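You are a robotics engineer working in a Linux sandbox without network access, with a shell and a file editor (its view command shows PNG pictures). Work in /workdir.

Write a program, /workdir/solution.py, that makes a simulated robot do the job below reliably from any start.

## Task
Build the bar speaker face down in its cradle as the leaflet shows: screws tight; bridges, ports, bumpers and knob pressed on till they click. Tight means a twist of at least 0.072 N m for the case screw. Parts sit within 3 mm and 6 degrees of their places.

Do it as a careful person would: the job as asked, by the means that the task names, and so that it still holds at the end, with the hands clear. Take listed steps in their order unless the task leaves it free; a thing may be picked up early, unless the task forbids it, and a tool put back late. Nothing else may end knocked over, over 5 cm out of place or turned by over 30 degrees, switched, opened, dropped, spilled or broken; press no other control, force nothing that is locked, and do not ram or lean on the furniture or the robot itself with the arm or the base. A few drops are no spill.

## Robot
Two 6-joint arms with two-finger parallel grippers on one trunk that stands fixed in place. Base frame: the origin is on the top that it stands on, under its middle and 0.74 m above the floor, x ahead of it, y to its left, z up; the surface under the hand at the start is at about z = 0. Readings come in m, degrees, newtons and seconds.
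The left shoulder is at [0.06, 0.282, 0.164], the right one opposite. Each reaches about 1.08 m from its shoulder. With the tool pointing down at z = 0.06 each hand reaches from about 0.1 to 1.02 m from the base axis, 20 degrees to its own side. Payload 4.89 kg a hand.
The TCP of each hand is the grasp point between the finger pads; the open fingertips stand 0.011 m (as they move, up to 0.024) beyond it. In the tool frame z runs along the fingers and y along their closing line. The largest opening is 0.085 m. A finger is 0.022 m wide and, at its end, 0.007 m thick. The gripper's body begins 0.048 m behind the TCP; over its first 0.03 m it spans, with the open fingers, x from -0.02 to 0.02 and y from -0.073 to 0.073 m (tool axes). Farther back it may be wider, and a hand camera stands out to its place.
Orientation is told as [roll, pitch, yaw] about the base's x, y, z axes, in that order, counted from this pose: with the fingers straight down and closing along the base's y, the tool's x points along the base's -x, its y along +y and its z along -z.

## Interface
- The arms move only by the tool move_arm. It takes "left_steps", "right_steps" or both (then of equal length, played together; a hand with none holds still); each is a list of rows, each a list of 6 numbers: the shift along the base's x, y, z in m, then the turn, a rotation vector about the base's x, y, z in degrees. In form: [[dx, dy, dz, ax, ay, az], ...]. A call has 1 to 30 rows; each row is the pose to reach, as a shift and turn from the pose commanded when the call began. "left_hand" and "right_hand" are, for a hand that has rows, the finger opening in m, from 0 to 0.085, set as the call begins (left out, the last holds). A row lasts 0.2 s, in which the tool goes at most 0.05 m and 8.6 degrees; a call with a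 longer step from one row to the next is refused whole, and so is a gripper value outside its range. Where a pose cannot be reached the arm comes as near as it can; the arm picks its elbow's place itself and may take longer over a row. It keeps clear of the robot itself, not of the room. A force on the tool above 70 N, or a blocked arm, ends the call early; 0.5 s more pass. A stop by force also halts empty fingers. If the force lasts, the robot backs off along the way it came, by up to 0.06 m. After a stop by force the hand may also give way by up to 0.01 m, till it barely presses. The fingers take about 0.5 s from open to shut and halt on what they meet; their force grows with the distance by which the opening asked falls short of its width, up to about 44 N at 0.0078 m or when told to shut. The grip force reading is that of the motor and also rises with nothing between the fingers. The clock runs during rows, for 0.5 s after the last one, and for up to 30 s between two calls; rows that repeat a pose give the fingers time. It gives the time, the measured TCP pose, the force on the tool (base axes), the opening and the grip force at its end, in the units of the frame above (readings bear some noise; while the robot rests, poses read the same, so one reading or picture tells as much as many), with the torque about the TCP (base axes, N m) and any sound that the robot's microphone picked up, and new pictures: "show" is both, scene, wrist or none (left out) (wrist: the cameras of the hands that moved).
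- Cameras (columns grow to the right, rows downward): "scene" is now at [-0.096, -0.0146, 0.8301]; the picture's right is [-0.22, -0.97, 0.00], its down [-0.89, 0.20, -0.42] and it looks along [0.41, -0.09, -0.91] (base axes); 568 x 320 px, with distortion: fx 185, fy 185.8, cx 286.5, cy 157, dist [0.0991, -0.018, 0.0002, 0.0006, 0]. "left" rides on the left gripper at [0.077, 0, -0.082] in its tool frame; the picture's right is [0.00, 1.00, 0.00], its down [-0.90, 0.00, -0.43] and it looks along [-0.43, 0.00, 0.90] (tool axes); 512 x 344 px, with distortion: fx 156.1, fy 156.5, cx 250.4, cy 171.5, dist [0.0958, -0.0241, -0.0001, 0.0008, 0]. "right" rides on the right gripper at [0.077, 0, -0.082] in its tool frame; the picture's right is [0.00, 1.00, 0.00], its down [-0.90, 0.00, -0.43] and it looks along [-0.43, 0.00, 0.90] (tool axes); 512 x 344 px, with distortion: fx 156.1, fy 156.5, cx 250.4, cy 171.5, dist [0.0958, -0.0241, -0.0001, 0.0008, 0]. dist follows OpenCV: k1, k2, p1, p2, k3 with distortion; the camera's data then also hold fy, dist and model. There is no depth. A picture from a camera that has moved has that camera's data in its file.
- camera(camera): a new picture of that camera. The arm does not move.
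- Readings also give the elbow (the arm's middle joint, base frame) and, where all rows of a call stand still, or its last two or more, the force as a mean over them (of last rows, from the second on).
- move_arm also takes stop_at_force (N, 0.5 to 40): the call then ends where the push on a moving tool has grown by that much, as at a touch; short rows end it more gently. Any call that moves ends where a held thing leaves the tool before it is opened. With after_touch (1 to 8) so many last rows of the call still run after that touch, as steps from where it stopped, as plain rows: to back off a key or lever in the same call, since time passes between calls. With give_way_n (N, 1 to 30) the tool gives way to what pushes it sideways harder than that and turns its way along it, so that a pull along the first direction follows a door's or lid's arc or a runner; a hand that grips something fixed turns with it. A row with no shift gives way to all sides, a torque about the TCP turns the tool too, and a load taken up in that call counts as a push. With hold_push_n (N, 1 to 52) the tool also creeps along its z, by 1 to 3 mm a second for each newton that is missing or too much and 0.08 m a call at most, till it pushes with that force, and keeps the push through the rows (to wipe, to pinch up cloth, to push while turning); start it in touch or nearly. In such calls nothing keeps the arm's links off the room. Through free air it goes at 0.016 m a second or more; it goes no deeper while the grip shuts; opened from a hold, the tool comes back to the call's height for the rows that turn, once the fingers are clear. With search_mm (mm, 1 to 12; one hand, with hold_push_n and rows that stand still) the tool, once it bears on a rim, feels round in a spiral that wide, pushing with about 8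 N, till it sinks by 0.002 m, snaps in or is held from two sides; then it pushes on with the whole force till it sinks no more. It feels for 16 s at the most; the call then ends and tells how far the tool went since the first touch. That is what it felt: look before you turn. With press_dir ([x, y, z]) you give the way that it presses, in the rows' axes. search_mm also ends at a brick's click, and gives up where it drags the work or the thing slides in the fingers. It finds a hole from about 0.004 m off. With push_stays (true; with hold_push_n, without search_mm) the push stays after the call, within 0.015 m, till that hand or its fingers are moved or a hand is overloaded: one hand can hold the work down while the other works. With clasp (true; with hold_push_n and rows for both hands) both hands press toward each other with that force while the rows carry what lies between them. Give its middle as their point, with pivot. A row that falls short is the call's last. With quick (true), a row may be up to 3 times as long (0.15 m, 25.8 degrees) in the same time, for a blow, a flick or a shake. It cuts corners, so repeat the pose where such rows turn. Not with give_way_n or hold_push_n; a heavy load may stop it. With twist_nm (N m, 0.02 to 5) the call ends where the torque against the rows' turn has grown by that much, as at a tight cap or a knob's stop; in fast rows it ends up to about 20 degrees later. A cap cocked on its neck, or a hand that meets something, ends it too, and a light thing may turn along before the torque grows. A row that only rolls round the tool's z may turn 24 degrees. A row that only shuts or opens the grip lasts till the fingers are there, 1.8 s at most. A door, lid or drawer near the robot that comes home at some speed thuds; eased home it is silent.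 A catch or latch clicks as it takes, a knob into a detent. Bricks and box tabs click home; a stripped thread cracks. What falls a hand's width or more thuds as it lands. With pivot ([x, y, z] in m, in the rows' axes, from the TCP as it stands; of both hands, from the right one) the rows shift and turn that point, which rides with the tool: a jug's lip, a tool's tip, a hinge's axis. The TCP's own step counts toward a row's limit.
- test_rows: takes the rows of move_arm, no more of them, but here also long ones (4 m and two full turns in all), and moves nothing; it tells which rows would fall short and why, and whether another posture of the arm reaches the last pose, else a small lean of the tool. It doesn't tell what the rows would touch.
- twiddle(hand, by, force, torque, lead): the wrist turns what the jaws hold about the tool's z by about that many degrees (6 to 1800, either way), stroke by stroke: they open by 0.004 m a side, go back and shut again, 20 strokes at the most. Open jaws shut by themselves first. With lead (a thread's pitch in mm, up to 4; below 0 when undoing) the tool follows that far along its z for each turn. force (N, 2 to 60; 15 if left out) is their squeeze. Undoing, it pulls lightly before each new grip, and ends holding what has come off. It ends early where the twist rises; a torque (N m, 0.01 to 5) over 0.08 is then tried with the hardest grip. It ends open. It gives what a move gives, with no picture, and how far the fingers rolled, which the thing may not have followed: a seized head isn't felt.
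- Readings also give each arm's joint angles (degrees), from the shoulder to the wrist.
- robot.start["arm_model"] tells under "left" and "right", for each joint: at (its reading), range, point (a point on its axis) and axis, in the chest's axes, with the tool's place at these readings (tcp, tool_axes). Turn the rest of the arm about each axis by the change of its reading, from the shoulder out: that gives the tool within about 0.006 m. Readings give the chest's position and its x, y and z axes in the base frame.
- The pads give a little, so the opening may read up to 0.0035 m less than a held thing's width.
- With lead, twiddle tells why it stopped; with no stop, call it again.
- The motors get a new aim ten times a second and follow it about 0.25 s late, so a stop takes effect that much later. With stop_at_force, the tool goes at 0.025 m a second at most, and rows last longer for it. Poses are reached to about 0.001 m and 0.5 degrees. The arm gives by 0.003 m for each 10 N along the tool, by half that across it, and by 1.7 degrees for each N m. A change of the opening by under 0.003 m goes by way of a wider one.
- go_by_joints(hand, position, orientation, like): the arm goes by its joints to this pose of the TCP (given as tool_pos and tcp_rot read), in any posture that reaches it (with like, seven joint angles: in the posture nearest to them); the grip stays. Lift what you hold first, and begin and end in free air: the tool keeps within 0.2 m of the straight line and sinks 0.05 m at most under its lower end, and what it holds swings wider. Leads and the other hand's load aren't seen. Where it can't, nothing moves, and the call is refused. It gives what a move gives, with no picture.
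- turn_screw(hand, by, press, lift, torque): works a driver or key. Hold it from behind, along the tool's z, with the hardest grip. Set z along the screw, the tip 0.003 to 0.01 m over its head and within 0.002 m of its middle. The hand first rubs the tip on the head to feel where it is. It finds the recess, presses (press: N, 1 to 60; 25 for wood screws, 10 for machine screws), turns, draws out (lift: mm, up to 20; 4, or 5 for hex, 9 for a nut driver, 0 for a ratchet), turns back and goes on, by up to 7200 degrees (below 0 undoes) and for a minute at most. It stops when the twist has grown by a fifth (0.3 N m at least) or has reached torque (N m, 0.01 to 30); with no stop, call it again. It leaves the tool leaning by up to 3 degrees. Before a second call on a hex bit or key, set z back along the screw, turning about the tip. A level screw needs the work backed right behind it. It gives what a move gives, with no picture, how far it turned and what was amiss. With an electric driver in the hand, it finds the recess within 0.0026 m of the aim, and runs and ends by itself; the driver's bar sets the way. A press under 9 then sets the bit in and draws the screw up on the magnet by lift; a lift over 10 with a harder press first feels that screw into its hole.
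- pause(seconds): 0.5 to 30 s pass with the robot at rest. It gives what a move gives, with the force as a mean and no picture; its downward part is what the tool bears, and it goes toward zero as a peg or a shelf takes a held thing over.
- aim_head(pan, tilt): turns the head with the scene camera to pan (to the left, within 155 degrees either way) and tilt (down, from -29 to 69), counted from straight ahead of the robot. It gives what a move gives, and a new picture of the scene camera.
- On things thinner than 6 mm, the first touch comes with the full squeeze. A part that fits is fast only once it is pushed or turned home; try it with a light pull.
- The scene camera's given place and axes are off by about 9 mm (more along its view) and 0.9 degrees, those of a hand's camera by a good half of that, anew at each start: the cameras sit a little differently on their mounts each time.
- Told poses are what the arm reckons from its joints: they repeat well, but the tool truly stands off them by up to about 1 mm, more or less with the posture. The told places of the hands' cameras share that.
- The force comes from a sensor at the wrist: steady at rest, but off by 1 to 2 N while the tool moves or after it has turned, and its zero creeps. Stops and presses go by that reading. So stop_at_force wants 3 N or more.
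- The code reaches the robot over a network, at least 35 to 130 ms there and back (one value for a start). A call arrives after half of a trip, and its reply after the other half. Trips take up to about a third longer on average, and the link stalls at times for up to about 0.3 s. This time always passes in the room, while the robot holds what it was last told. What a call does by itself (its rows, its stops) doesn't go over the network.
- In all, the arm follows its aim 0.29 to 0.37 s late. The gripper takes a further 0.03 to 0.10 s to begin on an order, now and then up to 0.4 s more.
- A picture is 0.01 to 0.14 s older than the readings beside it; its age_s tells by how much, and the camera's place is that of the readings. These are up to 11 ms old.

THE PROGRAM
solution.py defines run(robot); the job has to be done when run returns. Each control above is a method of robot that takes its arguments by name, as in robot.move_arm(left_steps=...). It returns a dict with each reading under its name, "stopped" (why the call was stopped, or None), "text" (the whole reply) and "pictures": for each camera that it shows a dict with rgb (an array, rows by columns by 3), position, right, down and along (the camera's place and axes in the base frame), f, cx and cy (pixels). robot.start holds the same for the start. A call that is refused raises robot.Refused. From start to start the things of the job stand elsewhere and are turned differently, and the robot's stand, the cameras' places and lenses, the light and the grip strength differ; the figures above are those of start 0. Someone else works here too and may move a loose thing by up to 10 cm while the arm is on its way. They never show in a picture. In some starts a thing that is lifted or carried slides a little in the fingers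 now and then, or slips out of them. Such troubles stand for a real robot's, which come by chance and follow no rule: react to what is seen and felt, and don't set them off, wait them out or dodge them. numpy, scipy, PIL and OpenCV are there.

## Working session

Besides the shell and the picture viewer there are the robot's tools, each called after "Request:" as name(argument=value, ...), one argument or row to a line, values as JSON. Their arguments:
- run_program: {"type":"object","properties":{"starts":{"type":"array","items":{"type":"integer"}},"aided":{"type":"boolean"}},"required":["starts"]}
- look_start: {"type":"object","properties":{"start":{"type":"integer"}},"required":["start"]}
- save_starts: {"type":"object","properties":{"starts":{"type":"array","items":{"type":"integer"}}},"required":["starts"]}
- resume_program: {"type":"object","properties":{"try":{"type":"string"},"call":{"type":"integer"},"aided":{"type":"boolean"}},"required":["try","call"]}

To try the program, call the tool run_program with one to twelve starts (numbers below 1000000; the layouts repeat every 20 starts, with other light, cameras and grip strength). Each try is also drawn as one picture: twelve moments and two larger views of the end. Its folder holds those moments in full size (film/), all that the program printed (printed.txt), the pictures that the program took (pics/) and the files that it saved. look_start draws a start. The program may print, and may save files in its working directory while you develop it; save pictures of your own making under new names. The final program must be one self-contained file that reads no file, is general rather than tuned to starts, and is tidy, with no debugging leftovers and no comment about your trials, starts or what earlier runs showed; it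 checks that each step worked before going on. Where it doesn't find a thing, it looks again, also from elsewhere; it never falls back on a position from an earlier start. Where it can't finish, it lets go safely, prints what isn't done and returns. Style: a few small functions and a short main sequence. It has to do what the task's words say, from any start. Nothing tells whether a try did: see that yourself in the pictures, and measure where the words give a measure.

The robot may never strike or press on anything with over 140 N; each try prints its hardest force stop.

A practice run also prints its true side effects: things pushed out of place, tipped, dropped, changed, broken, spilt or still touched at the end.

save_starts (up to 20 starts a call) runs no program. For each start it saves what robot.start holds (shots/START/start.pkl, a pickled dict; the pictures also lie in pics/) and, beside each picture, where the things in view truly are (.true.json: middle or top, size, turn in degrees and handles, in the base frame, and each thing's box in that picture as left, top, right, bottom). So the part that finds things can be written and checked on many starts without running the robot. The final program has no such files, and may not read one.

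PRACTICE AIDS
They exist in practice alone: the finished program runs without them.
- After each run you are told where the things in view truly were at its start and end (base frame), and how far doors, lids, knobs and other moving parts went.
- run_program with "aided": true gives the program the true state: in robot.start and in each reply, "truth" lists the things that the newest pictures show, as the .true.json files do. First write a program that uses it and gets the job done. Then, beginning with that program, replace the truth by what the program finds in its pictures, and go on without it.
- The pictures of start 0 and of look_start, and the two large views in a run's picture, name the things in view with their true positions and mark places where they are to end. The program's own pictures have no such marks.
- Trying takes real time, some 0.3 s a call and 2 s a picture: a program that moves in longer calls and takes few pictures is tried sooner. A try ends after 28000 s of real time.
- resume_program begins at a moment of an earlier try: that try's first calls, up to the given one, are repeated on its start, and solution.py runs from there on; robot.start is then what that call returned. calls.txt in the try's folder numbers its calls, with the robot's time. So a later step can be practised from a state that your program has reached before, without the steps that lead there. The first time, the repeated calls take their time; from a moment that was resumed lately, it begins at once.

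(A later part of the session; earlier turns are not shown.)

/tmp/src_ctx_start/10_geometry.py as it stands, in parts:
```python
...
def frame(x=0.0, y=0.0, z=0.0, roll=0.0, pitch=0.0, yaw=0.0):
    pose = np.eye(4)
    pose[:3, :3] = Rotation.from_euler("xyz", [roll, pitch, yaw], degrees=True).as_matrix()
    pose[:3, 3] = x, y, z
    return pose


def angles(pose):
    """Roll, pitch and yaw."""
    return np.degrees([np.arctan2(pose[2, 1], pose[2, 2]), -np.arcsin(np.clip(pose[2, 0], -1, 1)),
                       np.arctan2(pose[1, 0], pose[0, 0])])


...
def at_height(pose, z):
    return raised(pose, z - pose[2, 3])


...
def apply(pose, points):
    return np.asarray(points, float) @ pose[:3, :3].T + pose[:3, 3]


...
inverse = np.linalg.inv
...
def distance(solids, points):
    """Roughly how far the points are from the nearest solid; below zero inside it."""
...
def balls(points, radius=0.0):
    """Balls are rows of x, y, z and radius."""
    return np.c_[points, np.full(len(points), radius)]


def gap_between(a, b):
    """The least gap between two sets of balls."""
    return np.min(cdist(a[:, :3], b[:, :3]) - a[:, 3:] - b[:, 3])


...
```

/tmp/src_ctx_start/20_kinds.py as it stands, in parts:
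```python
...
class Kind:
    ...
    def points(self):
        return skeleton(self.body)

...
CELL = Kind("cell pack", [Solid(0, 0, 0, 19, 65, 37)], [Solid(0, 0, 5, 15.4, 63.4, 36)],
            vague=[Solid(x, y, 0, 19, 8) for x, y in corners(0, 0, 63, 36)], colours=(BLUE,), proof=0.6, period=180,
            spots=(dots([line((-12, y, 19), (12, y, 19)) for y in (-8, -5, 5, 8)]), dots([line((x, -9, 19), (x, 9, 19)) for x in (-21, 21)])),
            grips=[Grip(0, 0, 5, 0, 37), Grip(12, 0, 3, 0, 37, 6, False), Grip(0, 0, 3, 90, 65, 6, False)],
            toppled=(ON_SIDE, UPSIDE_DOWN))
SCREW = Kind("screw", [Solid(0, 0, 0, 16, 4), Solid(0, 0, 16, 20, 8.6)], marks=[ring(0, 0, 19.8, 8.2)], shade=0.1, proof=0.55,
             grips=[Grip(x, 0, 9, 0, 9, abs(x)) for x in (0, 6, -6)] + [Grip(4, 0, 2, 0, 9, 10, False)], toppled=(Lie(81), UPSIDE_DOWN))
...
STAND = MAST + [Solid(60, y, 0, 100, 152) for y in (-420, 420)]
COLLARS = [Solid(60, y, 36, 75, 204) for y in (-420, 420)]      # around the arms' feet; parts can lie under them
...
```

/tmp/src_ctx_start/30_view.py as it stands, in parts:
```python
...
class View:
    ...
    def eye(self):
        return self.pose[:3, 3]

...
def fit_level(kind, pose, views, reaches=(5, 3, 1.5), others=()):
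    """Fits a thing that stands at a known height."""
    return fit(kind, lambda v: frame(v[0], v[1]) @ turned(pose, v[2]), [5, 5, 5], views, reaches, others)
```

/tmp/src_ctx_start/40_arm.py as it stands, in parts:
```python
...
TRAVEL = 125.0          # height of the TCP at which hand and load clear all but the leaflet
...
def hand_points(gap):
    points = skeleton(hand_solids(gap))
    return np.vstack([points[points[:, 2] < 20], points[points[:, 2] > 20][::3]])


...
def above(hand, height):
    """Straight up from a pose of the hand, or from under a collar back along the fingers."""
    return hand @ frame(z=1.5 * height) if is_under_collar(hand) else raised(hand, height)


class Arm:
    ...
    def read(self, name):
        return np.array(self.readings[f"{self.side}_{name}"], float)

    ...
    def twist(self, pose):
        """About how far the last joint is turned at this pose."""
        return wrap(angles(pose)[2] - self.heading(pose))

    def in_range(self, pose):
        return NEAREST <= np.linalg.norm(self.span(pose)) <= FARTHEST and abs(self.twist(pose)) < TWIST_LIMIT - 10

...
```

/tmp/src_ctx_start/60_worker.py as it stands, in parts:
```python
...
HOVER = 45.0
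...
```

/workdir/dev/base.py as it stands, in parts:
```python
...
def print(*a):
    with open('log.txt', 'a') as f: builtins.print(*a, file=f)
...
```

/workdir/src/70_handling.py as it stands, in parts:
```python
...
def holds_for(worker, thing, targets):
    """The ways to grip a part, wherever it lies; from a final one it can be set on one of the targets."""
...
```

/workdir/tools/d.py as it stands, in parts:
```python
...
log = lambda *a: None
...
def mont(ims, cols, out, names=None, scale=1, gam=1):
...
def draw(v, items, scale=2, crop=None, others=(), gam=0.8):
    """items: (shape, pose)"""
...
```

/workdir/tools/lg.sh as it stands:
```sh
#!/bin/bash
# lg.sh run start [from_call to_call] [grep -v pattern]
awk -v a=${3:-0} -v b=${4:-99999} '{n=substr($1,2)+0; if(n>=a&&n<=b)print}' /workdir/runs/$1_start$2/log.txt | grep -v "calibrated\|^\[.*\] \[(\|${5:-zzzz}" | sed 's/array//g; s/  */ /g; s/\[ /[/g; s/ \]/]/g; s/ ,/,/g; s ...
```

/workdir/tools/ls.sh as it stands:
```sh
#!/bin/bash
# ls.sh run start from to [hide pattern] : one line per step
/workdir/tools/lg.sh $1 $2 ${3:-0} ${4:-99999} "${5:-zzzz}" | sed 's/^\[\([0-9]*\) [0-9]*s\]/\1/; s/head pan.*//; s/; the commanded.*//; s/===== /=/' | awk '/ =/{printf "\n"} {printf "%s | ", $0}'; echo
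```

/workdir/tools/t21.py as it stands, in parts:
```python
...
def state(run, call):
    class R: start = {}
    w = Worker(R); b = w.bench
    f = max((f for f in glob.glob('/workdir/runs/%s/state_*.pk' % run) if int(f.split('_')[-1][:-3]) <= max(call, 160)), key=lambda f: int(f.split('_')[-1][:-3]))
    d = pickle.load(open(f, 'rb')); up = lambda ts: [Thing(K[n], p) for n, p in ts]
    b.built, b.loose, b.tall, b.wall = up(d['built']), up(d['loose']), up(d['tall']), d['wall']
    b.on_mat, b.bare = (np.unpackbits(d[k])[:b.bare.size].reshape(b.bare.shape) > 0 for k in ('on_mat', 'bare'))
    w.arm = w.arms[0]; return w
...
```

```bash
cd /workdir && tools/ls.sh 041 205 100 400 | cut -c1-900; echo; tools/ls.sh 041 202 690 960 | cut -c1-1500; echo;  tools/ls.sh 041 211 420 660 | cut -c1-1200; cat tools/cl.sh; cat tools/sh.py
```

```text
108 half front housing 1.09 [439.39 -39.05 0.] [0. -0. -89.8] | 108 half rear shell 1.15 [472.59 -305.71 0.] [0. -0. -0.41] | 
108 =install front housing | 110 hold front housing [439. -39.] left cost 8.7 [-0. -90.] True | 111 seen front housing [0.09 0.01 -0.02] sup 0.76 | 113 seen front housing [-0.06 -0.4 -0.1] sup 0.81 | 117 gripped 42.8 31.0 | 119 at seat 42.8 -90.0 | 121 touch [0.41 0.59 4.9] 0 | 122 press {} [0.51 0.59 4.9] 0 | 123 press {'search_mm': 4} [-1.49 -1.01 4.5] 0 | 123 TROUBLE the front housing did not go in | 
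123 =install front housing | 129 set aside [439.39 -39.05] Lie(tilt=0 spin=90) | 132 hold front housing [439. -39.] left cost 8.7 [-0. -90.] True | 133 seen front housing [0.22 0.17 0.51] sup 0.76 | 135 seen front housing [-0.03 -0.18 -0.23] sup 0.85 | 139 gripped 43.2 30.0 | 141 at seat 43.2 -90.0 | 143 touch [0.41 -0.39 7.4] 0 | 144 press {} [0.31 -0.49 0.] 0 | 150 top 0.5 0 | 
151 =install mesh disc | 157 hold mesh disc [236. 242.] right cost 6.6 [-0. 59.] True | 158 seen mesh disc [0.16 0.43 -0.01] sup 0.90 | 164 mesh floor -0.1 | 166 seen mesh disc [-0.22 -0.09 -0.01] sup 0.96 | 170 gripped 55.2 25.6 | 172 at seat 55.2 90.0 | 174 touch [0.02 -0.19 0.5] 0 | 180 top 0.3 0 | 
181 =install mesh disc | 181 survey for mesh disc right 0 | 195 TRUE [('steel mesh disc' [132. 240. 3.] 0)] | 195 ripple [0.12 0.07 0.09 0.13] | 195 ripple [0.14 0.08 0.08 0.11] | 195 ripple [0.13 0.07 0.08 0.1] | 195 ripple [0.13 0.08 0.08 0.15] | 195 ripple [0.13 0.07 0.09 0.12] | 195 ripple [0.13 0.08 0.08 0.12] | 195 ripple [0.14 0.09 0.09 0.11] | 195 ripple [0.13 0.08 0.09 0.12] | 195 ripple [0.12 0.09 0.07 0.12] | 195 ripple [0.13 0.09 0.06 0.12] | 195 ripple [0.12 0.07 0.08 0.1] | 195 ripple [0.15 0.08 0.08 0.1] | 195 ripple [0.13 0.07 0.08 0.1] | 195 ripple [0.13 0.07 0.08 0.1] | 195 ripple [0.14 0.09 0.09 0.12] | 195 ripple [0.13 0.09 0.08 0.1] | 195 ripple [0.16 0.08 0.08 0.14] | 195 ripple [0.15 0.09 0.09 0.11] | 195 ripple [0.13 0.08 0.09 0.1] | 195 ripple [0.12 0.07 0.1 0.11] | 195 ripple [0.13 0.07 0.08 0.1] | 195 ripple [0.1 0.07 0.08 0.11] | 195 ripple [0.13 0.08 0.07 0.1
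221 =install driver | 227 hold driver [387. 340.] left cost 4.3 [-0. 12.] True | 228 seen driver [0.09 -0.14 -0.] sup 0.93 | 230 seen driver [-0.15 0.03 -0.01] sup 0.99 | 234 gripped 35.6 35.9 | 236 at seat 35.6 -90.0 | 238 touch [-0.4 0.12 0.7] 0 | 244 top 0.6 0 | 
245 =install driver | 248 hold driver [576. 345.] left cost 3.5 [-0. 0.] True | 249 seen driver [0.4 -0.46 0.01] sup 0.97 | 251 seen driver [-0.11 0.09 -0.] sup 0.97 | 255 gripped 35.6 35.5 | 257 at seat 35.6 -90.0 | 259 touch [0.03 -0.1 0.7] 0 | 265 top 0.5 0 | 
266 =install bridge | 269 hold bridge [394. 228.] left cost 2.7 [-0. -24.] True | 270 seen bridge [0.15 -0.08 -0.04] sup 1.00 | 272 seen bridge [-0.68 1.43 -4.85] sup 0.12 | 297 TRUE [('driver bridge' [430. 190. 4.] 0)] | 297 identify bridge [431. 190. 4.] 4 score 0.83 [430.8 189.5 4.] tilt 0 | 297 TROUBLE the bridge is not where it was | 
297 =install bridge | 299 hold bridge [431. 189.] left cost 3.1 [-0. -31.] True | 300 seen bridge [-0.11 0.18 0.06] sup 1.00 | 302 seen bridge [0.23 -0.11 0.03] sup 1.00 | 306 gripped 15.9 23.7 | 308 at seat 15.9 -90.0 | 310 touch [0.2 -0.11 1.9] 1 | 316 top 0.6 1 | 
317 =install bridge | 319 hold bridge [515. 262.] left cost 4.2 [-0. -90.] True | 320 seen bridge [0.02 -0.12 -0.06] sup 1.00 | 322 seen bridge [0.21 -0.36 0.1] sup 1.00 | 326 gripped 15.9 24.1 | 328 at seat 15.9 -90.0 | 330 touch [0.13 -0.61 0.6] 1 | 336 top 0.8 1 | 
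337 =install sound board | 339 hold sound board [557. 481.] left cost 3.9 [-0. 80.] True | 340 seen sound board [0.42 -0.28 -0.16] sup 0.96 | 342 seen sound board [0.25 -0.15 -0.33] sup 0.91 | 346 gripped 20.0 36.7 | 348 at seat 20.0 -90.0 | 350 touch [0.54 -0.33 0.1] 0 | 356 top 0.6 0 | 
357 =install cell pack | 357 survey for cell pack left 0 | 357 survey for cell pack left 12 | 391 TRUE [('blue cell pack' [96. 44. 10.] 0)] | 391 identify cell pack [97. 44. 10.] 3 score 1.13 [97. 43.8 9.5] tilt 0 | 391 TROUBLE the cell pack is out of reach | 
391 =install cell pack | 391 TROUBLE the cell pack is out of reach | 
391 =install cell pack | 391 TROUBLE the cell pack is out of reach | 
391 =install cell pack | 391 TROUBLE the cell pack is out of reach | 
391 =install cell pack | 391 TROUBLE the cell pack is out of reach | 
391 =install cell pack | 391 TROUBLE the cell pack is out of reach | 
391 =install cell pack | 391 TROUBLE the cell pack is out of reach | 

692 gripped 8.6 17.0 | 694 at seat 8.6 -45.0 | 695 host [1.71 -0.56 -0.37] 1.0 | 697 touch [-0.59 -0.79 4.2] 0 | 699 peck 0.8 137.5 [-0.99 0.61 0.3] | 707 top -0.6 0 | 
708 =tighten screw | 714 run down left 14 24.5 | 746 down after 5.91 | 750 head -0.5 | 754 bear 0.15 0.04 None | 758 bear 0.04 0.03 stopped in row 20 (left hand): the torque grew by the amount | 758 twist [0.11 0.18] | 
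758 =install screw | 758 survey for screw left 0 | 758 survey for screw left 12 | 794 identify screw [272. -88. 69.] 4 score -0.37 [262. -92.4 65.] tilt 139 | 806 identify screw [272. -128. 69.] 4 score -0.29 [266.8 -127.5 62.5] tilt 81 | 806 survey for screw right 12 | 846 identify screw [200. -200. 64.] 4 score -0.37 [196.9 -199.8 62.5] tilt 81 | 858 identify screw [224. -252. 81.] 4 score -0.51 [233.8 -250.9 62.5] tilt 81 | 873 TRUE [('case screw' [59. -300. 10.] 0)] | 873 identify screw [76. -305. 18.] 5 score 0.47 [58.7 -300.3 18.] tilt 0 | 875 hold screw [59. -300.] right cost 23.3 [60. 76.] True | 876 seen screw [0.35 0.68 0.] sup 0.80 | 878 seen screw [-0.76 2.89 0.] sup 0.64 | 882 gripped 2.5 0.0 | 883 MISSED | 914 TRUE [('case screw' [65. -310. 3.] 81)] | 914 identify screw [73. -310. 18.] 5 score 0.02 [70.2 -314.5 4.8] tilt 81 | 914 TROUBLE the screw is not where it was | 
914 =install screw | 950 TROUBLE the screw is out of reach | 
950 =install screw | 

421 hold rear shell [318. -283.] right cost 3.9 [-0. 1.] True | 422 seen rear shell [0.01 -0.36 0.] sup 0.93 | 424 seen rear shell [-0.01 0.09 0.03] sup 0.77 | 428 gripped 40.1 29.2 | 430 at seat 40.1 -90.0 | 432 touch [0.17 0.08 0.4] 0 | 438 top 0.7 0 | 
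439 =install screw | 441 hold screw [297. -173.] right cost 20.6 [20. 84.] True | 442 seen screw [-0.88 -2.14 0.] sup 0.79 | 444 seen screw [0.26 1.48 -0.] sup 0.90 | 448 gripped 2.0 0.0 | 449 MISSED | 476 TRUE [('case screw' [306. -174. 9.] 32)] | 476 identify screw [303. -171. 18.] 4 score 0.21 [302.3 -171.5 18.] tilt 0 | 476 TROUBLE the screw is not where it was | 
476 =install screw | 518 hold screw [302. -172.] right cost 51.5 [-18. -91.] True | 519 seen screw [0. 0. 0.] sup 0.00 | 545 TRUE [('case screw' [306. -174. 9.] 32)] | 545 identify screw [305. -171. 18.] 4 score 0.11 [302.6 -171.4 16.1] tilt 81 | 545 TROUBLE the screw is not where it was | 
545 =install screw | 551 hold screw [320. -166.] left cost 142.6 [60. -164.] True | 552 seen screw [0.36 -1.09 -5.28] sup 0.64 | 554 seen screw [-0.56 -0.09 0.17] sup 0.65 | 557 MET SOMETHING 22.4 0.7 | 558 MISSED | 583 TRUE [('case screw' [306. -174. 9.] 32)] | 583 identify screw [304. -171. 21.] 4 score 0.06 [301.7 -171.9 18.] tilt 0 | 583 TROUBLE the screw is not where it was | 
583 =install screw | 585 hold screw [302. -172.] left cost 72.3 [45. -94.] True | 586 seen screw [0.81 0.43 -0.] sup 0.90 | 588 seen screw [-0.71 -0.15 -0.] sup 0.90 | 591 MET SOMETHING 23.1 0.1 | 592 MISSED | 617 TRUE [('case screw' [306. -174. 9.] 32)] | 617 identify screw [308. -175. 8.] 4 score -0.05 [301.9 -172.8 18.] tilt 0 | 629 identify screw [332. -70. 60.] 4 score -0.40 [331.5 -61.4 62.5] tilt 81 | 641 identify screw [331. -51. 60.] 4 score -0.26 [333.2 -51.3 62.5] tilt 81 | 653 TRUE [('rear shell' [290. 20. 55.] 0)] | 653 identify screw [288. 0. 69.] 4 score -0.34 [273.1 -21.6 75.7] tilt 0 | 653 TROUBLE the screw is not where it was | 
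653 =install screw | 655 hold screw [415. -192.] left cost 4.8 [-0. -45.] True | 656 seen screw [-0.87 -0.02 0.] sup 0.93 | 658 seen screw [-0.1 0.18 -0.] sup 0.98 | 
#!/bin/bash
awk -v a=$3 -v b=$4 '{n=$1+0; if(n>=a&&n<=b)print}' /workdir/runs/$1_start$2/calls.log | grep -v " camera " | cut -c1-${5:-420}
"""sh.py run_start from to name [scale] : the pictures between two calls, with the truth of one thing"""
import sys
from d import *
r,a,b,name=sys.argv[1:5]
vs=[load(f) for f in sorted(glob.glob('/workdir/runs/%s/v*.pkl'%r)) if int(a)<=int(f[-8:-4])<=int(b)]
last=None
for v in vs:
    o=[(np.round(np.array(t['centre'])*1000).astype(int).tolist(),t['tilt']) for t in v.truth if name in t['name']]
    if o!=last: print(v.name,v.tag,o)
    last=o
vs=vs[:12]
mont([v.rgb for v in vs],3,'a',[v.name for v in vs],scale=float(sys.argv[5]) if len(sys.argv)>5 else 0.7)
```

```bash
cd /workdir/tools && cat > t23.py <<'E'
from t21 import *
w = state('041_start205', 391); b = w.bench
th = [t for t in b.loose if t.kind is CELL][0]
print(th.pose[:3,3], angles(th.pose), b.built[0].pose[:3,3])
for h in sorted(holds_for(w, th, []), key=lambda h: h.cost):
    if h.opening - h.load.width < 10: continue
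    pose = th.pose @ h.reach; arm = h.arm
    load = replace(h.load, pose=inverse(h.reach), width=h.opening)
    out = []
    for p in (pose, above(pose, 20), above(pose, HOVER), at_height(above(pose, HOVER), TRAVEL)):
        limbs, other = arm.limbs(p), w.arms[arm is w.arms[0]]
        wrist = np.vstack([limbs[4, 4:], *limbs[5:]])
        hp = balls(apply(p, hand_points(round(load.width)))); lp = balls(apply(p @ load.pose, load.kind.points[::3]), -3)
        f = lambda bulk: min((distance(STAND + COLLARS, bulk[:, :3]) - bulk[:, 3]).min(), gap_between(bulk, np.vstack([*limbs[:3], *other.parked_limbs])))
        out.append([f(wrist), f(hp), f(lp)])
    print(arm.side[0], round(h.cost), angles(pose).round(), h.opening, arm.in_range(pose), round(arm.twist(pose)), np.min(out, 0).round())
E
python t23.py | head -80
```

```text
Traceback (most recent call last):
  File "/workdir/tools/t23.py", line 3, in <module>
    th = [t for t in b.loose if t.kind is CELL][0]
         ~~~~~~~~~~~~~~~~~~~~~~~~~~~~~~~~~~~~~~^^^
IndexError: list index out of range
```

```bash
cd /workdir/tools && python sh.py 041_start205 380 392 cell 0.9
```

```text
v0382 look_from [([96, 44, 10], 0)]
```

View /workdir/v/a.png

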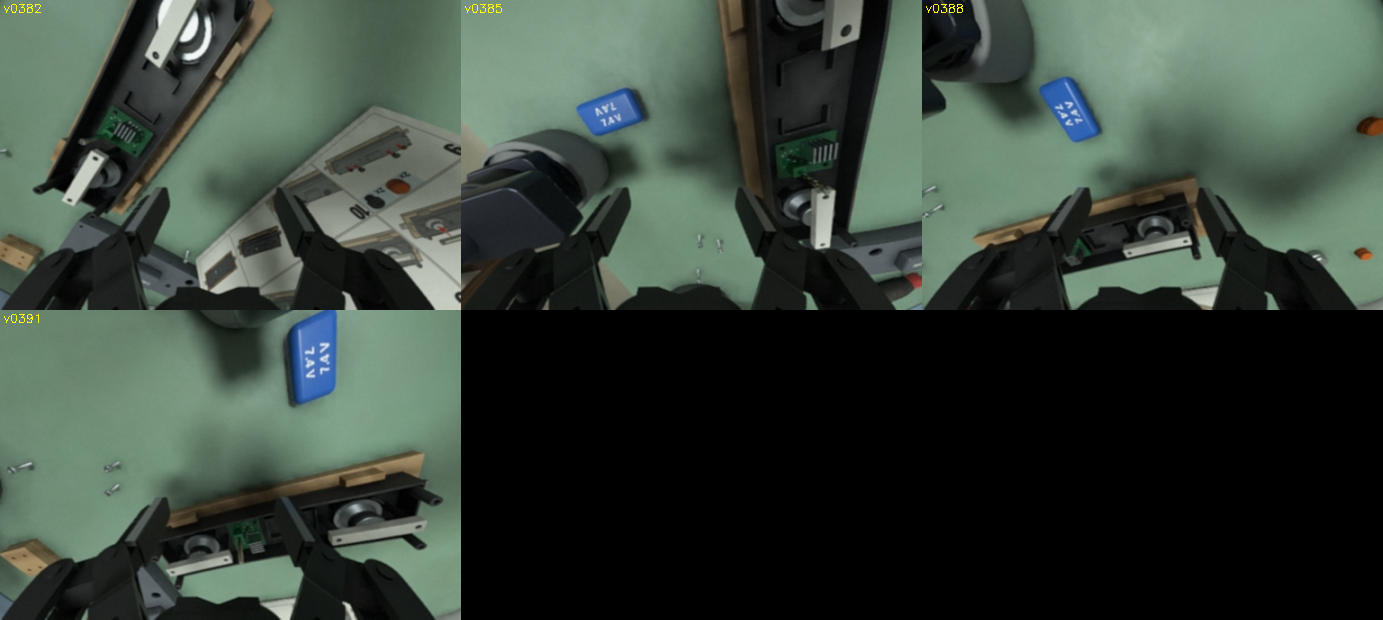

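```bash
cd /workdir/tools && ls ../runs/041_start205/state_* | tail -3 && python - <<'E'
import pickle, numpy as np
d=pickle.load(open('/workdir/runs/041_start205/state_391.pk','rb'))
for n,p in d['loose']: print(n,p[:3,3].round())
E
grep -n "K = \|^K\|def " idn.py
```

```text
../runs/041_start205/state_317.pk
../runs/041_start205/state_337.pk
../runs/041_start205/state_357.pk
3:K={k.name:k for k in [CRADLE,LEAFLET,SCREW]+HALVES+SMALL_PARTS}
4:def idents(pat,rx=''):
12:def best(kind,place,vs,known):Traceback (most recent call last):
  File "<stdin>", line 2, in <module>
FileNotFoundError: [Errno 2] No such file or directory: '/workdir/runs/041_start205/state_391.pk'
```

```bash
cd /workdir/tools && sed -i 's/^th = .*/th = Thing(CELL, frame(97, 43.8, yaw=1)); b.loose.insert(0, th)/' t23.py && python t23.py | head -80
```

```text
[97.  43.8  0. ] [ 0. -0.  1.] [290.46 -30.23   0.  ]
r 20 [ 0. -0.  1.] 51.0 True -68 [ -4. -11.  -1.]
r 20 [   0.   -0. -179.] 51.0 True 112 [-4.  1. -1.]
l 22 [ 0. -0.  1.] 51.0 True 65 [ 14. -11.  -1.]
l 22 [   0.   -0. -179.] 51.0 True -115 [14.  1. -1.]
r 24 [  0. -18.   1.] 51.0 True -77 [-55. -23.  -1.]
r 24 [   0.  -18. -179.] 51.0 True 121 [57.  4. -1.]
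r 24 [ 0. 20.  1.] 51.0 True -58 [64.  4. -1.]
r 24 [   0.   20. -179.] 51.0 True 102 [-60. -21.  -1.]
l 26 [  0. -18.   1.] 51.0 True 76 [-32. -23.  -1.]
l 26 [   0.  -18. -179.] 51.0 True -125 [49.  4. -1.]
r 26 [ 0. -0.  1.] 51.0 True -66 [  5. -11.  -1.]
r 26 [   0.   -0. -179.] 51.0 True 111 [-14.  -5.  -1.]
r 26 [ 0. -0. 91.] 79.0 True 22 [ -4. -10.   2.]
r 26 [  0.  -0. -89.] 79.0 False -158 [ -4. -11.   2.]
l 26 [ 0. 20.  1.] 51.0 True 53 [55.  4. -1.]
l 26 [   0.   20. -179.] 51.0 True -103 [-33. -21.  -1.]
r 26 [ 0. 32.  1.] 51.0 True -53 [96.  8. -1.]
r 26 [   0.   32. -179.] 51.0 True 96 [-71. -29.  -1.]
l 28 [ 0. -0.  1.] 51.0 True 63 [ 20. -11.  -1.]
l 28 [   0.   -0. -179.] 51.0 True -114 [ 4. -5. -1.]
l 28 [ 0. -0. 91.] 79.0 True 155 [ 14. -10.   2.]
l 28 [  0.  -0. -89.] 79.0 True -25 [ 14. -11.   2.]
l 28 [ 0. 32.  1.] 51.0 True 47 [87.  8. -1.]
l 28 [   0.   32. -179.] 51.0 True -95 [-34. -29.  -1.]
r 29 [ 0. 45.  1.] 51.0 True -49 [105.  12.  -1.]
r 29 [   0.   45. -179.] 51.0 True 90 [-42. -29.  -1.]
r 30 [  0. -18.   1.] 51.0 True -75 [-45. -25.  -1.]
r 30 [   0.  -18. -179.] 51.0 True 119 [47.  0. -1.]
r 30 [  0. -18.  91.] 79.0 True 26 [  7. -16.   0.]
r 30 [  0. -18. -89.] 79.0 False -161 [ 1. -2.  0.]
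r 30 [ 0. 20.  1.] 51.0 True -57 [75.  7. -1.]
r 30 [   0.   20. -179.] 51.0 True 101 [-69. -30.  -1.]
r 30 [ 0. 20. 91.] 79.0 True 19 [ 1. -1.  0.]
r 30 [  0.  20. -89.] 79.0 True -153 [ 12. -17.   0.]
l 31 [ 0. 45.  1.] 51.0 True 43 [96. 12. -1.]
l 31 [   0.   45. -179.] 51.0 True -87 [-34. -29.  -1.]
l 32 [  0. -18.   1.] 51.0 True 74 [-29. -25.  -1.]
l 32 [   0.  -18. -179.] 51.0 True -124 [44.  0. -1.]
l 32 [  0. -18.  91.] 79.0 False 159 [ -3. -16.   0.]
l 32 [  0. -18. -89.] 79.0 True -32 [41. -2.  0.]
r 32 [ 0. 60.  1.] 51.0 True -45 [122.  15.  -1.]
r 32 [   0.   60. -179.] 51.0 True 84 [-36. -37.  -1.]
l 32 [ 0. 20.  1.] 51.0 True 52 [65.  7. -1.]
l 32 [   0.   20. -179.] 51.0 True -101 [-33. -30.  -1.]
l 32 [ 0. 20. 91.] 79.0 True 147 [46. -1.  0.]
l 32 [  0.  20. -89.] 79.0 True -21 [ -2. -17.   0.]
r 32 [ 0. 32.  1.] 51.0 True -52 [101.  19.  -1.]
r 32 [   0.   32. -179.] 51.0 True 94 [-71. -30.  -1.]
r 32 [ 0. 32. 91.] 79.0 True 17 [17.  5. -0.]
r 32 [  0.  32. -89.] 79.0 True -149 [ 29. -19.  -0.]
l 34 [ 0. 60.  1.] 51.0 True 39 [104.  15.  -1.]
l 34 [   0.   60. -179.] 51.0 True -81 [ -3. -37.  -1.]
l 34 [ 0. 32.  1.] 51.0 True 46 [89. 19. -1.]
l 34 [   0.   32. -179.] 51.0 True -93 [-34. -30.  -1.]
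l 34 [ 0. 32. 91.] 79.0 False 140 [-13.   5.  -0.]
l 34 [  0.  32. -89.] 79.0 True -19 [  5. -19.  -0.]
r 35 [ 0. 45.  1.] 51.0 True -48 [115.  22.  -1.]
r 35 [   0.   45. -179.] 51.0 True 88 [-32. -29.  -1.]
r 35 [ 0. 45. 91.] 79.0 True 16 [63. 11.  0.]
r 35 [  0.  45. -89.] 79.0 True -143 [ 27. -19.   0.]
l 37 [ 0. 45.  1.] 51.0 True 41 [97. 22. -1.]
l 37 [   0.   45. -179.] 51.0 True -86 [-28. -29.  -1.]
l 37 [ 0. 45. 91.] 79.0 False 129 [-69.  11.   0.]
l 37 [  0.  45. -89.] 79.0 True -17 [ 13. -19.   0.]
r 38 [ 0. 60.  1.] 51.0 True -44 [123.  27.  -0.]
r 38 [   0.   60. -179.] 51.0 True 83 [-40. -39.  -0.]
r 38 [ 0. 60. 91.] 79.0 True 15 [23. 13.  1.]
r 38 [  0.  60. -89.] 79.0 False -136 [ -7. -19.   1.]
l 40 [ 0. 60.  1.] 51.0 True 38 [105.  27.  -0.]
l 40 [   0.   60. -179.] 51.0 True -79 [ -5. -39.  -0.]
l 40 [ 0. 60. 91.] 79.0 False 111 [-124.  -59.    1.]
l 40 [  0.  60. -89.] 79.0 True -16 [ 48. -19.   1.]
```

```bash
cd /workdir/tools && cat > t24.py <<'E'
from d import *
ims=[];names=[]
for r,cs,c in (('041_start202',(876,878),(59,-300)),('041_start211',(442,444),(296,-174))):
    for n in cs:
        v=load('/workdir/runs/%s/v%04d.pkl'%(r,n))
        t=[np.array(t['centre'])*1000 for t in v.truth if t['name']=='case screw' and np.linalg.norm(np.array(t['centre'][:2])*1000-c)<20]
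        print(r,n,t,v.eye.round(),v.hand[:3,3].round(1),angles(v.hand).round())
        p=t[0]-(0,0,10) if t else np.r_[c,0]
        ims.append(draw(v,[(SCREW,frame(*p))],6,(p+(0,0,10),28)));names.append(n)
mont(ims,4,'a',names)
E
python t24.py; ./cl.sh 041 202 874 884 300; ./cl.sh 041 211 440 450 300
```

```text
041_start202 876 [array([  59., -300.,   10.])] [  86. -190.  231.] [  78.  -224.1  124.8] [ 0. 60. 76.]
041_start202 878 [array([  59., -300.,   10.])] [  86. -192.  171.] [  77.7 -225.8   64.5] [ 0. 60. 76.]
041_start211 442 [array([ 296., -174.,   14.])] [ 288. -198.  217.] [ 299.2 -154.7  124.6] [-0. 20. 84.]
041_start211 444 [array([ 296., -174.,   14.])] [ 283. -224.  177.] [ 294.4 -181.6   84.9] [-0. 20. 84.]
874 1444.4 r test_rows <genexpr><can_follow {'steps': 27} every row is in reach
875 1457.9 r  travel<<genexpr> {'steps': 26, 'hand': 0.059} [0.078,-0.2241,0.1248]|[0.3,59.8,75.9]|F[-0.5,0.4,0.1]|mean force: [-1.11,0.4,-0.04]|M[0.01,0.0,0.05]|gap0.059|G0.0
877 1459.6 r  pick_up<bring {'steps': 3, 'hand': 0.059} [0.0777,-0.2258,0.0645]|[0.4,59.9,75.9]|F[-0.5,0.4,-0.1]|M[-0.02,-0.01,0.06]|gap0.059|G0.1
879 1461.2 r  grip<pick_up {'steps': 2, 'hand': 0.023} [0.0778,-0.2258,0.0644]|[0.1,60.3,75.7]|F[-0.8,0.4,0.0]|mean force: [-0.75,0.36,0.29]|M[-0.01,-0.04,0.1]|gap0.023|G0.1
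880 1464.5 r  feel_down<pick_up {'steps': 13, 'stop_at_force': 6} [0.0637,-0.2741,0.0344]|[0.4,59.9,75.9]|F[0.0,0.3,0.1]|M[-0.02,0.01,0.01]|gap0.023|G0.1
881 1466.0 r  feel_down<pick_up {'steps': 4, 'stop_at_force': 4} [0.0633,-0.2794,0.0311]|[-0.6,59.7,75.6]|F[-0.1,0.0,0.5]|M[0.04,-0.03,0.0]|gap0.023|G0.3
882 1467.3 r  grip<pick_up {'steps': 2, 'hand': 0.002} [0.0633,-0.2795,0.0311]|[-0.6,59.7,75.6]|F[0.3,0.0,0.4]|mean force: [0.19,0.04,0.36]|M[0.05,0.0,-0.04]|gap0.0025|G0.0
883 1468.7 r  grip<pick_up {'steps': 2, 'hand': 0.023} [0.0633,-0.2795,0.031]|[-0.6,59.7,75.6]|F[0.3,-0.1,0.5]|mean force: [0.13,-0.02,0.43]|M[0.06,0.0,-0.04]|gap0.023|G0.0
884 1468.7 r test_rows <genexpr><can_follow {'steps': 16} every row is in reach
440 705.4 r test_rows <genexpr><can_follow {'steps': 26} every row is in reach
441 716.1 r  travel<<genexpr> {'steps': 25, 'hand': 0.059} [0.2992,-0.1547,0.1246]|[-0.1,19.6,84.5]|F[8.8,-2.3,-1.5]|mean force: [9.01,-2.73,-1.91]|M[0.32,1.01,-0.55]|gap0.0588|G0.0
443 717.6 r  pick_up<bring {'steps': 3, 'hand': 0.059} [0.2944,-0.1816,0.0849]|[-0.3,20.0,84.4]|F[9.1,-2.2,-1.8]|M[0.29,1.07,-0.59]|gap0.0588|G0.1
445 719.1 r  grip<pick_up {'steps': 2, 'hand': 0.023} [0.2944,-0.1815,0.0849]|[-0.3,20.1,83.9]|F[8.8,-2.8,-1.9]|mean force: [8.85,-2.47,-1.87]|M[0.4,1.03,-0.56]|gap0.0228|G0.0
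446 721.6 r  feel_down<pick_up {'steps': 9, 'stop_at_force': 6} [0.2958,-0.1789,0.0445]|[0.2,20.3,84.6]|F[-0.2,-0.3,-0.3]|M[0.02,-0.03,0.03]|gap0.0228|G0.0
447 723.0 r  feel_down<pick_up {'steps': 3, 'stop_at_force': 4} [0.296,-0.1803,0.0395]|[-0.1,19.6,84.5]|F[-0.2,-0.1,0.2]|M[0.02,-0.01,0.0]|gap0.0228|G0.1
448 724.5 r  grip<pick_up {'steps': 2, 'hand': 0.002} [0.2951,-0.1804,0.0393]|[-0.1,19.6,84.5]|F[-0.2,-0.6,0.1]|mean force: [-0.03,0.02,0.41]|M[0.09,-0.01,0.0]|gap0.002|G0.0|stopped in row 2 (right hand): the held thing left the tool; the commanded pose is now the measured one
449 725.8 r  grip<pick_up {'steps': 2, 'hand': 0.023} [0.2951,-0.1804,0.0392]|[-0.1,19.6,84.5]|F[0.3,-0.2,0.2]|mean force: [0.12,-0.08,0.12]|M[0.04,0.05,-0.03]|gap0.0228|G0.0
450 725.8 r test_rows <genexpr><can_follow {'steps': 9} every row is in reach
```

View /workdir/v/a.png

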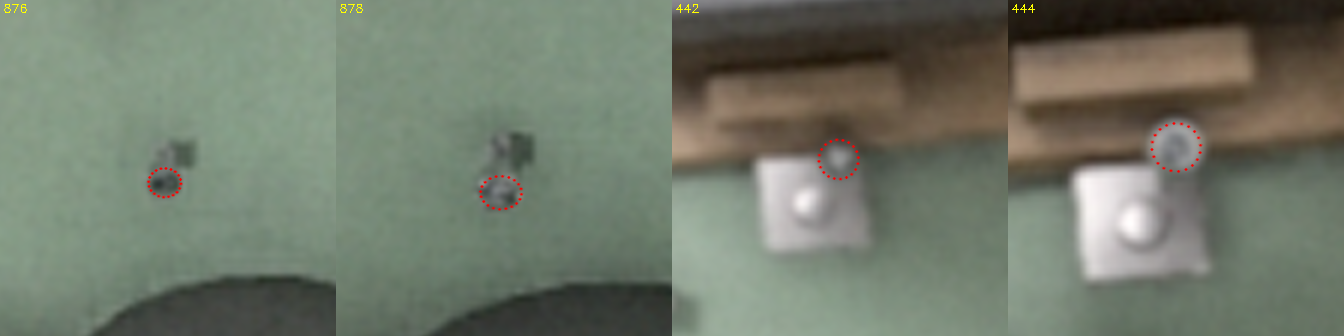

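```bash
cd /workdir/tools && ./cl.sh 041 211 430 439 260; echo; ./ls.sh 041 203 250 290 ripple | cut -c1-600; ./ls.sh 041 202 322 365 ripple | cut -c1-600; ./ls.sh 041 213 120 200 ripple | cut -c1-900;  ./ls.sh 041 213 770 890 ripple | cut -c1-700; ./ls.sh 041 210 480 580 'ripple\|peck' | cut -c1-700
```

```text
430 689.8 r  travel<carry {'steps': 16} [0.2899,0.0257,0.1274]|[0.0,0.1,-90.0]|F[-4.9,1.0,0.0]|mean force: [-4.61,1.91,-0.13]|M[-0.18,-0.6,0.04]|gap0.0401|G28.4
431 690.9 r  feel_down<lower {'steps': 2, 'stop_at_force': 6} [0.29,0.0258,0.1202]|[0.0,0.0,-89.9]|F[0.5,0.2,-0.9]|M[-0.03,0.06,0.02]|gap0.0401|G28.5
432 695.9 r  feel_down<lower {'steps': 22, 'stop_at_force': 4} [0.29,0.0256,0.0827]|[0.2,0.0,-90.0]|F[-0.3,0.2,1.5]|M[-0.28,-0.1,-0.11]|gap0.0401|G28.7|stopped in row 22 (right hand): TOUCH
433 697.2 r  grip<let_go {'steps': 2, 'hand': 0.044} [0.2889,0.0254,0.083]|[0.1,0.1,-89.9]|F[0.0,-0.2,-0.4]|mean force: [-0.11,-0.19,-0.14]|M[0.05,-0.01,-0.01]|gap0.0445|G0.1
434 698.6 r  let_go<install {'steps': 3} [0.289,0.0252,0.1278]|[0.1,0.1,-89.9]|F[0.0,-0.3,-0.1]|M[0.05,0.01,-0.02]|gap0.0445|G0.2
435 699.5 r  feel<press_home {'steps': 1} [0.2905,0.0255,0.1283]|[0.1,0.0,-89.9]|F[-0.3,0.0,-0.3]|M[0.0,-0.03,-0.02]|gap0.0445|G0.0
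436 700.9 r  grip<feel {'steps': 2, 'hand': 0.0} [0.2903,0.0254,0.1283]|[0.0,0.0,-89.9]|F[0.1,-0.1,-0.5]|mean force: [0.05,-0.02,-0.29]|M[0.04,0.0,-0.01]|gap0.0|G29.1
437 702.8 r  feel_down<feel {'steps': 6, 'stop_at_force': 6} [0.2892,0.0253,0.1031]|[0.0,0.0,-89.9]|F[-0.4,0.2,0.1]|M[-0.05,-0.04,0.01]|gap0.0|G29.2
438 704.4 r  feel_down<feel {'steps': 5, 'stop_at_force': 4} [0.2904,0.0257,0.0984]|[0.0,0.0,-89.9]|F[-0.2,-0.2,0.6]|M[0.05,-0.01,0.02]|gap0.0|G28.8|stopped in row 5 (right hand): TOUCH
439 705.4 r  press_home<install {'steps': 1} [0.2899,0.0251,0.1185]|[0.1,0.1,-89.9]|F[0.6,-0.1,-0.1]|M[0.03,0.08,-0.02]|gap0.0|G28.5

252 hold driver [379. 346.] left cost 2.2 [-0. 8.] True | 253 seen driver [0.08 -0.15 -0.] sup 0.93 | 255 seen driver [-0.12 0.27 -0.] sup 0.95 | 259 gripped 29.3 0.1 | 260 MISSED | 282 TRUE [('bar driver' [300. 341. 12.] 0)] | 282 identify driver [300. 340. 3.] 3 score 0.86 [299.7 340.3 3.] tilt 0 | 282 TROUBLE the driver is not where it was | 
282 =install driver | 288 hold driver [300. 340.] right cost 7.4 [-0. 69.] True | 289 seen driver [0.7 -0.09 -0.] sup 0.92 | 
326 hold driver [239. 212.] left cost 3.9 [-0. -24.] True | 327 seen driver [-0.47 -0.15 -0.] sup 0.91 | 329 seen driver [0.29 -0.09 -0.] sup 0.97 | 333 gripped 28.8 0.0 | 334 MISSED | 362 TRUE [('bar driver' [198. 296. 12.] 0)] | 362 identify driver [198. 296. 3.] 5 score 0.93 [198.2 296.5 3.] tilt 0 | 362 TROUBLE the driver is not where it was | 
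362 =install driver | 364 hold driver [198. 297.] left cost 26.3 [20. -73.] False | 365 seen driver [-0.67 0.25 -0.01] sup 1.00 | 
132 half front housing 0.96 [439.83 -30.06 0.] [0. -0. -90.11] | 134 hold front housing [440. -30.] left cost 8.7 [-0. -90.] True | 135 seen front housing [0.62 -0.22 0.28] sup 0.62 | 137 seen front housing [-0.02 -0.03 -0.09] sup 0.66 | 141 gripped 42.9 24.4 | 143 at seat 34.5 -90.0 | 145 touch [0.57 -0.07 15.8] 0 | 152 pressed 15 5.2 | 152 top 5.2 0 | 159 TROUBLE the front housing does not sit in its place | 
159 =install front housing | 159 LOST front housing [439.83 -30.06] [290.32 -24.06 53.3] 34.5 | 173 half front housing 0.87 [294.77 -30.31 17.27] [5.65 -1.09 -88.23] | 175 hold front housing [295. -30.] left cost 7.9 [-1. -88.] True | 176 seen front housing [-0.39 -0.06 -0.23] sup 0.72 | 178 seen front housing [0.17 -0.15 0.03] sup 0.75 | 182 gripped 42.9 25.0 | 184 at seat 42.9 -90.0 | 186 touch [0.27 -0.06 -1.27] 0 | 192 top -0.7 0 | 
193 =install mesh disc | 196 hold mesh disc [378. 228.] left cost 2.5 [-0. -15.] True | 197 seen mesh disc [-0.13 -0.24 -0.02] sup 1.00 | 
773 set aside [400. 228.] Lie(tilt=0 spin=90) | 776 hold bumper [401. 228.] left cost 2.7 [-0. -15.] True | 777 seen bumper [0.2 -1. 0.] sup 0.98 | 779 seen bumper [-0.17 0.2 0.] sup 0.97 | 783 gripped 19.5 29.0 | 785 at seat 16.8 -45.0 | 786 host [0.98 -0.19 -0.21] 0.81 | 788 touch [0.54 0.32 1.] 0 | 795 pressed 15 -1.4 | 796 pressed 30 -1.6 | 797 pressed 48 -1.8 | 797 top -1.8 0 | 804 TROUBLE the bumper does not sit in its place | 
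804 =install bumper | 804 LOST bumper [400.61 228.18] [289.82 -153.26 84.] 12.9 | 830 TRUE [('rubber bumper' [303. -171. 64.] 0)] | 830 identify bumper [304. -170. 65.] 4 score 0.67 [303.5 -170.5 66.2] tilt 0 | 832 hold bumper [303. -171.] left cost 4.6 [-0. -87.] True | 833 seen bumper [-0.51 0.08 -0.] sup 1.00 | 835 seen bumper [0.15 0.06 -0.] sup 1.00 | 839 gripped 20.1 28.8 | 841 at seat 20.1 -45.0 | 842 host [1.03 -0.23 -0.16] 0.82 | 844 touch [0.36 0.08 4.5] 0 | 845 press {} [0.26 0.28 -0.7] 1 | 851 top -1.0 1 | 
852 =install port | 854 hold port [253. 370.] left cost 26.3 [20. -16.] False | 855 seen port [0.27 0.54 0.01] sup 0.93 | 857 seen port [0.08 0.13 0.01] sup 0.80 | 861 gripped 20.1 0.0 | 862 MISSED | 886 TRUE [('bass port' [328. 406. 11.] 0)] | 886 identify port [328. 406. 18.] 4 score 0.57 [328.6 406. 18.] tilt 0 | 886 TROUBLE the port is not where it was | 
886 =install port | 888 hold port [329. 406.] left cost 1.8 [-0. 27.] True | 889 seen port [0.4 -0.2 0.] sup 0.97 | 
483 head -0.3 | 487 bear 0.01 0.04 stopped in row 20 (right hand): the torque grew by the amoun | 491 bear 0.03 0.01 stopped in row 17 (right hand): the torque grew by the amoun | 491 twist [0.18 0.18] | 
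491 =install screw | 493 hold screw [208. -303.] right cost 6.3 [20. 60.] True | 494 seen screw [-3.35 0.59 0.] sup 0.50 | 496 seen screw [0.81 -2.3 0.] sup 0.53 | 500 gripped 9.0 19.6 | 502 at seat 9.0 90.0 | 503 host [-0.03 0.26 -0.16] 0.8 | 505 touch [0.29 0.04 6.9] 0 | 545 TROUBLE the screw did not go in | 
545 =install screw | 551 set aside [400. -228.] Lie(tilt=0 spin=90) | 554 hold screw [400. -228.] right cost 2.7 [-0. 15.] True | 555 seen screw [2.84 0.19 -0.] sup 1.00 | 557 seen screw [-0.16 -0.13 -0.] sup 1.00 | 561 gripped 9.0 19.4 | 563 at seat 9.0 45.0 | 564 host [0.2 0.34 -0.12] 0.98 | 566 touch [0.06 -0.03 0.7] 0 | 574 top -0.3 0 | 
575 =tighten screw | 
```

```bash
cd /workdir/tools && cat > t25.py <<'E'
"""screw look_again data set"""
from d import *
def data():
    out=[]
    for r in sorted(glob.glob('/workdir/runs/0[34][01478]_start*')):
        if not os.path.exists(r+'/log.txt') or r.split('/')[-1][:3] < '037': continue
        L=open(r+'/log.txt').read().split('\n')
        for i,l in enumerate(L):
            m=re.match(r'\[(\d+) \d+s\] hold screw \[ *(-?[\d.]+) +(-?[\d.]+)\]',l)
            if m and 'seen' in L[i+1] and 'seen' in L[i+2]:
                c=np.array([float(m[2]),float(m[3])])
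                vs=[load('%s/v%04d.pkl'%(r,int(x[1:].split()[0]))) for x in L[i+1:i+3]]
                t=[t for v in vs[::-1] for t in v.truth if t['name']=='case screw' and np.linalg.norm(np.array(t['centre'][:2])*1000-c)<8]
                if t and t[0]['tilt']<3: out.append((r.split('/')[-1]+':'+m[1],c,vs,np.array(t[0]['centre'])*1000-(0,0,10)))
    return out
if __name__=='__main__':
    D=data(); print(len(D)); ims=[]; names=[]; E=[]
    for name,c,vs,t in D:
        p=frame(*c,t[2]); s=[]
        for v in vs:
            f=fit_level(SCREW,p,[v]); p=f.pose; s.append(f.support)
        e=np.linalg.norm(p[:2,3]-t[:2]); E.append(e)
        if e>1.3 or s[1]<0.75:
            print(name,(c-t[:2]).round(),(p[:2,3]-t[:2]).round(1),np.round(s,2))
            ims.append(draw(vs[1],[(SCREW,p)],7,(t+(0,0,15),14))); names.append(name[9:])
    print(np.percentile(E,[50,80,90,95,100]))
    mont(ims[:21],7,'a',names)
E
python t25.py
```

```text
93
038_start169:657 [1. 1.] [ 1.1 -1.1] [1.   0.98]
038_start174:753 [1. 2.] [-0.1 -1.2] [0.75 0.75]
038_start174:860 [1. 1.] [0.6 2.5] [0.75 0.53]
038_start176:564 [-1.  0.] [0.6 0.2] [0.65 0.66]
038_start176:639 [-1.  1.] [-1.6  0.1] [0.58 0.63]
038_start177:605 [0. 1.] [-0.4  1.8] [0.93 0.65]
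038_start177:702 [0. 0.] [ 0.  -0.3] [0.57 0.7 ]
040_start180:1780 [ 1. -2.] [-0.3  1.2] [0.84 0.69]
040_start180:1886 [ 1. -1.] [-0.1  1.4] [0.64 0.9 ]
040_start180:1910 [0. 1.] [-0.7  1.2] [0.77 1.  ]
040_start181:418 [-1.  0.] [-1.5  0.7] [0.8  0.85]
040_start182:622 [-1.  0.] [-0.1  1.1] [1.   0.65]
041_start201:719 [1. 0.] [0.2 1.7] [0.81 1.  ]
041_start202:522 [ 1. -1.] [-0.1  1.5] [0.95 0.83]
041_start202:875 [0. 0.] [-0.3  1.5] [0.8  0.65]
041_start203:583 [1. 1.] [-0.3 -0.3] [0.7 0.7]
041_start204:554 [1. 2.] [-0.5  0. ] [0.7 0.7]
041_start204:624 [-1.  0.] [-1.1  1. ] [0.99 1.  ]
041_start206:389 [0. 1.] [1.3 0.7] [0.85 0.74]
041_start206:639 [2. 0.] [1.4 0.2] [0.88 0.75]
041_start207:589 [1. 0.] [0.4 0. ] [0.65 0.6 ]
041_start208:579 [0. 0.] [0.3 0.1] [0.8 0.7]
041_start210:420 [0. 0.] [0.4 0. ] [0.9 0.7]
041_start210:493 [ 1. -1.] [-1.5 -2.9] [0.5  0.53]
041_start213:666 [2. 0.] [ 1.4 -0.3] [1.  0.8]
[0.65 1.23 1.5  1.63 3.27]
```

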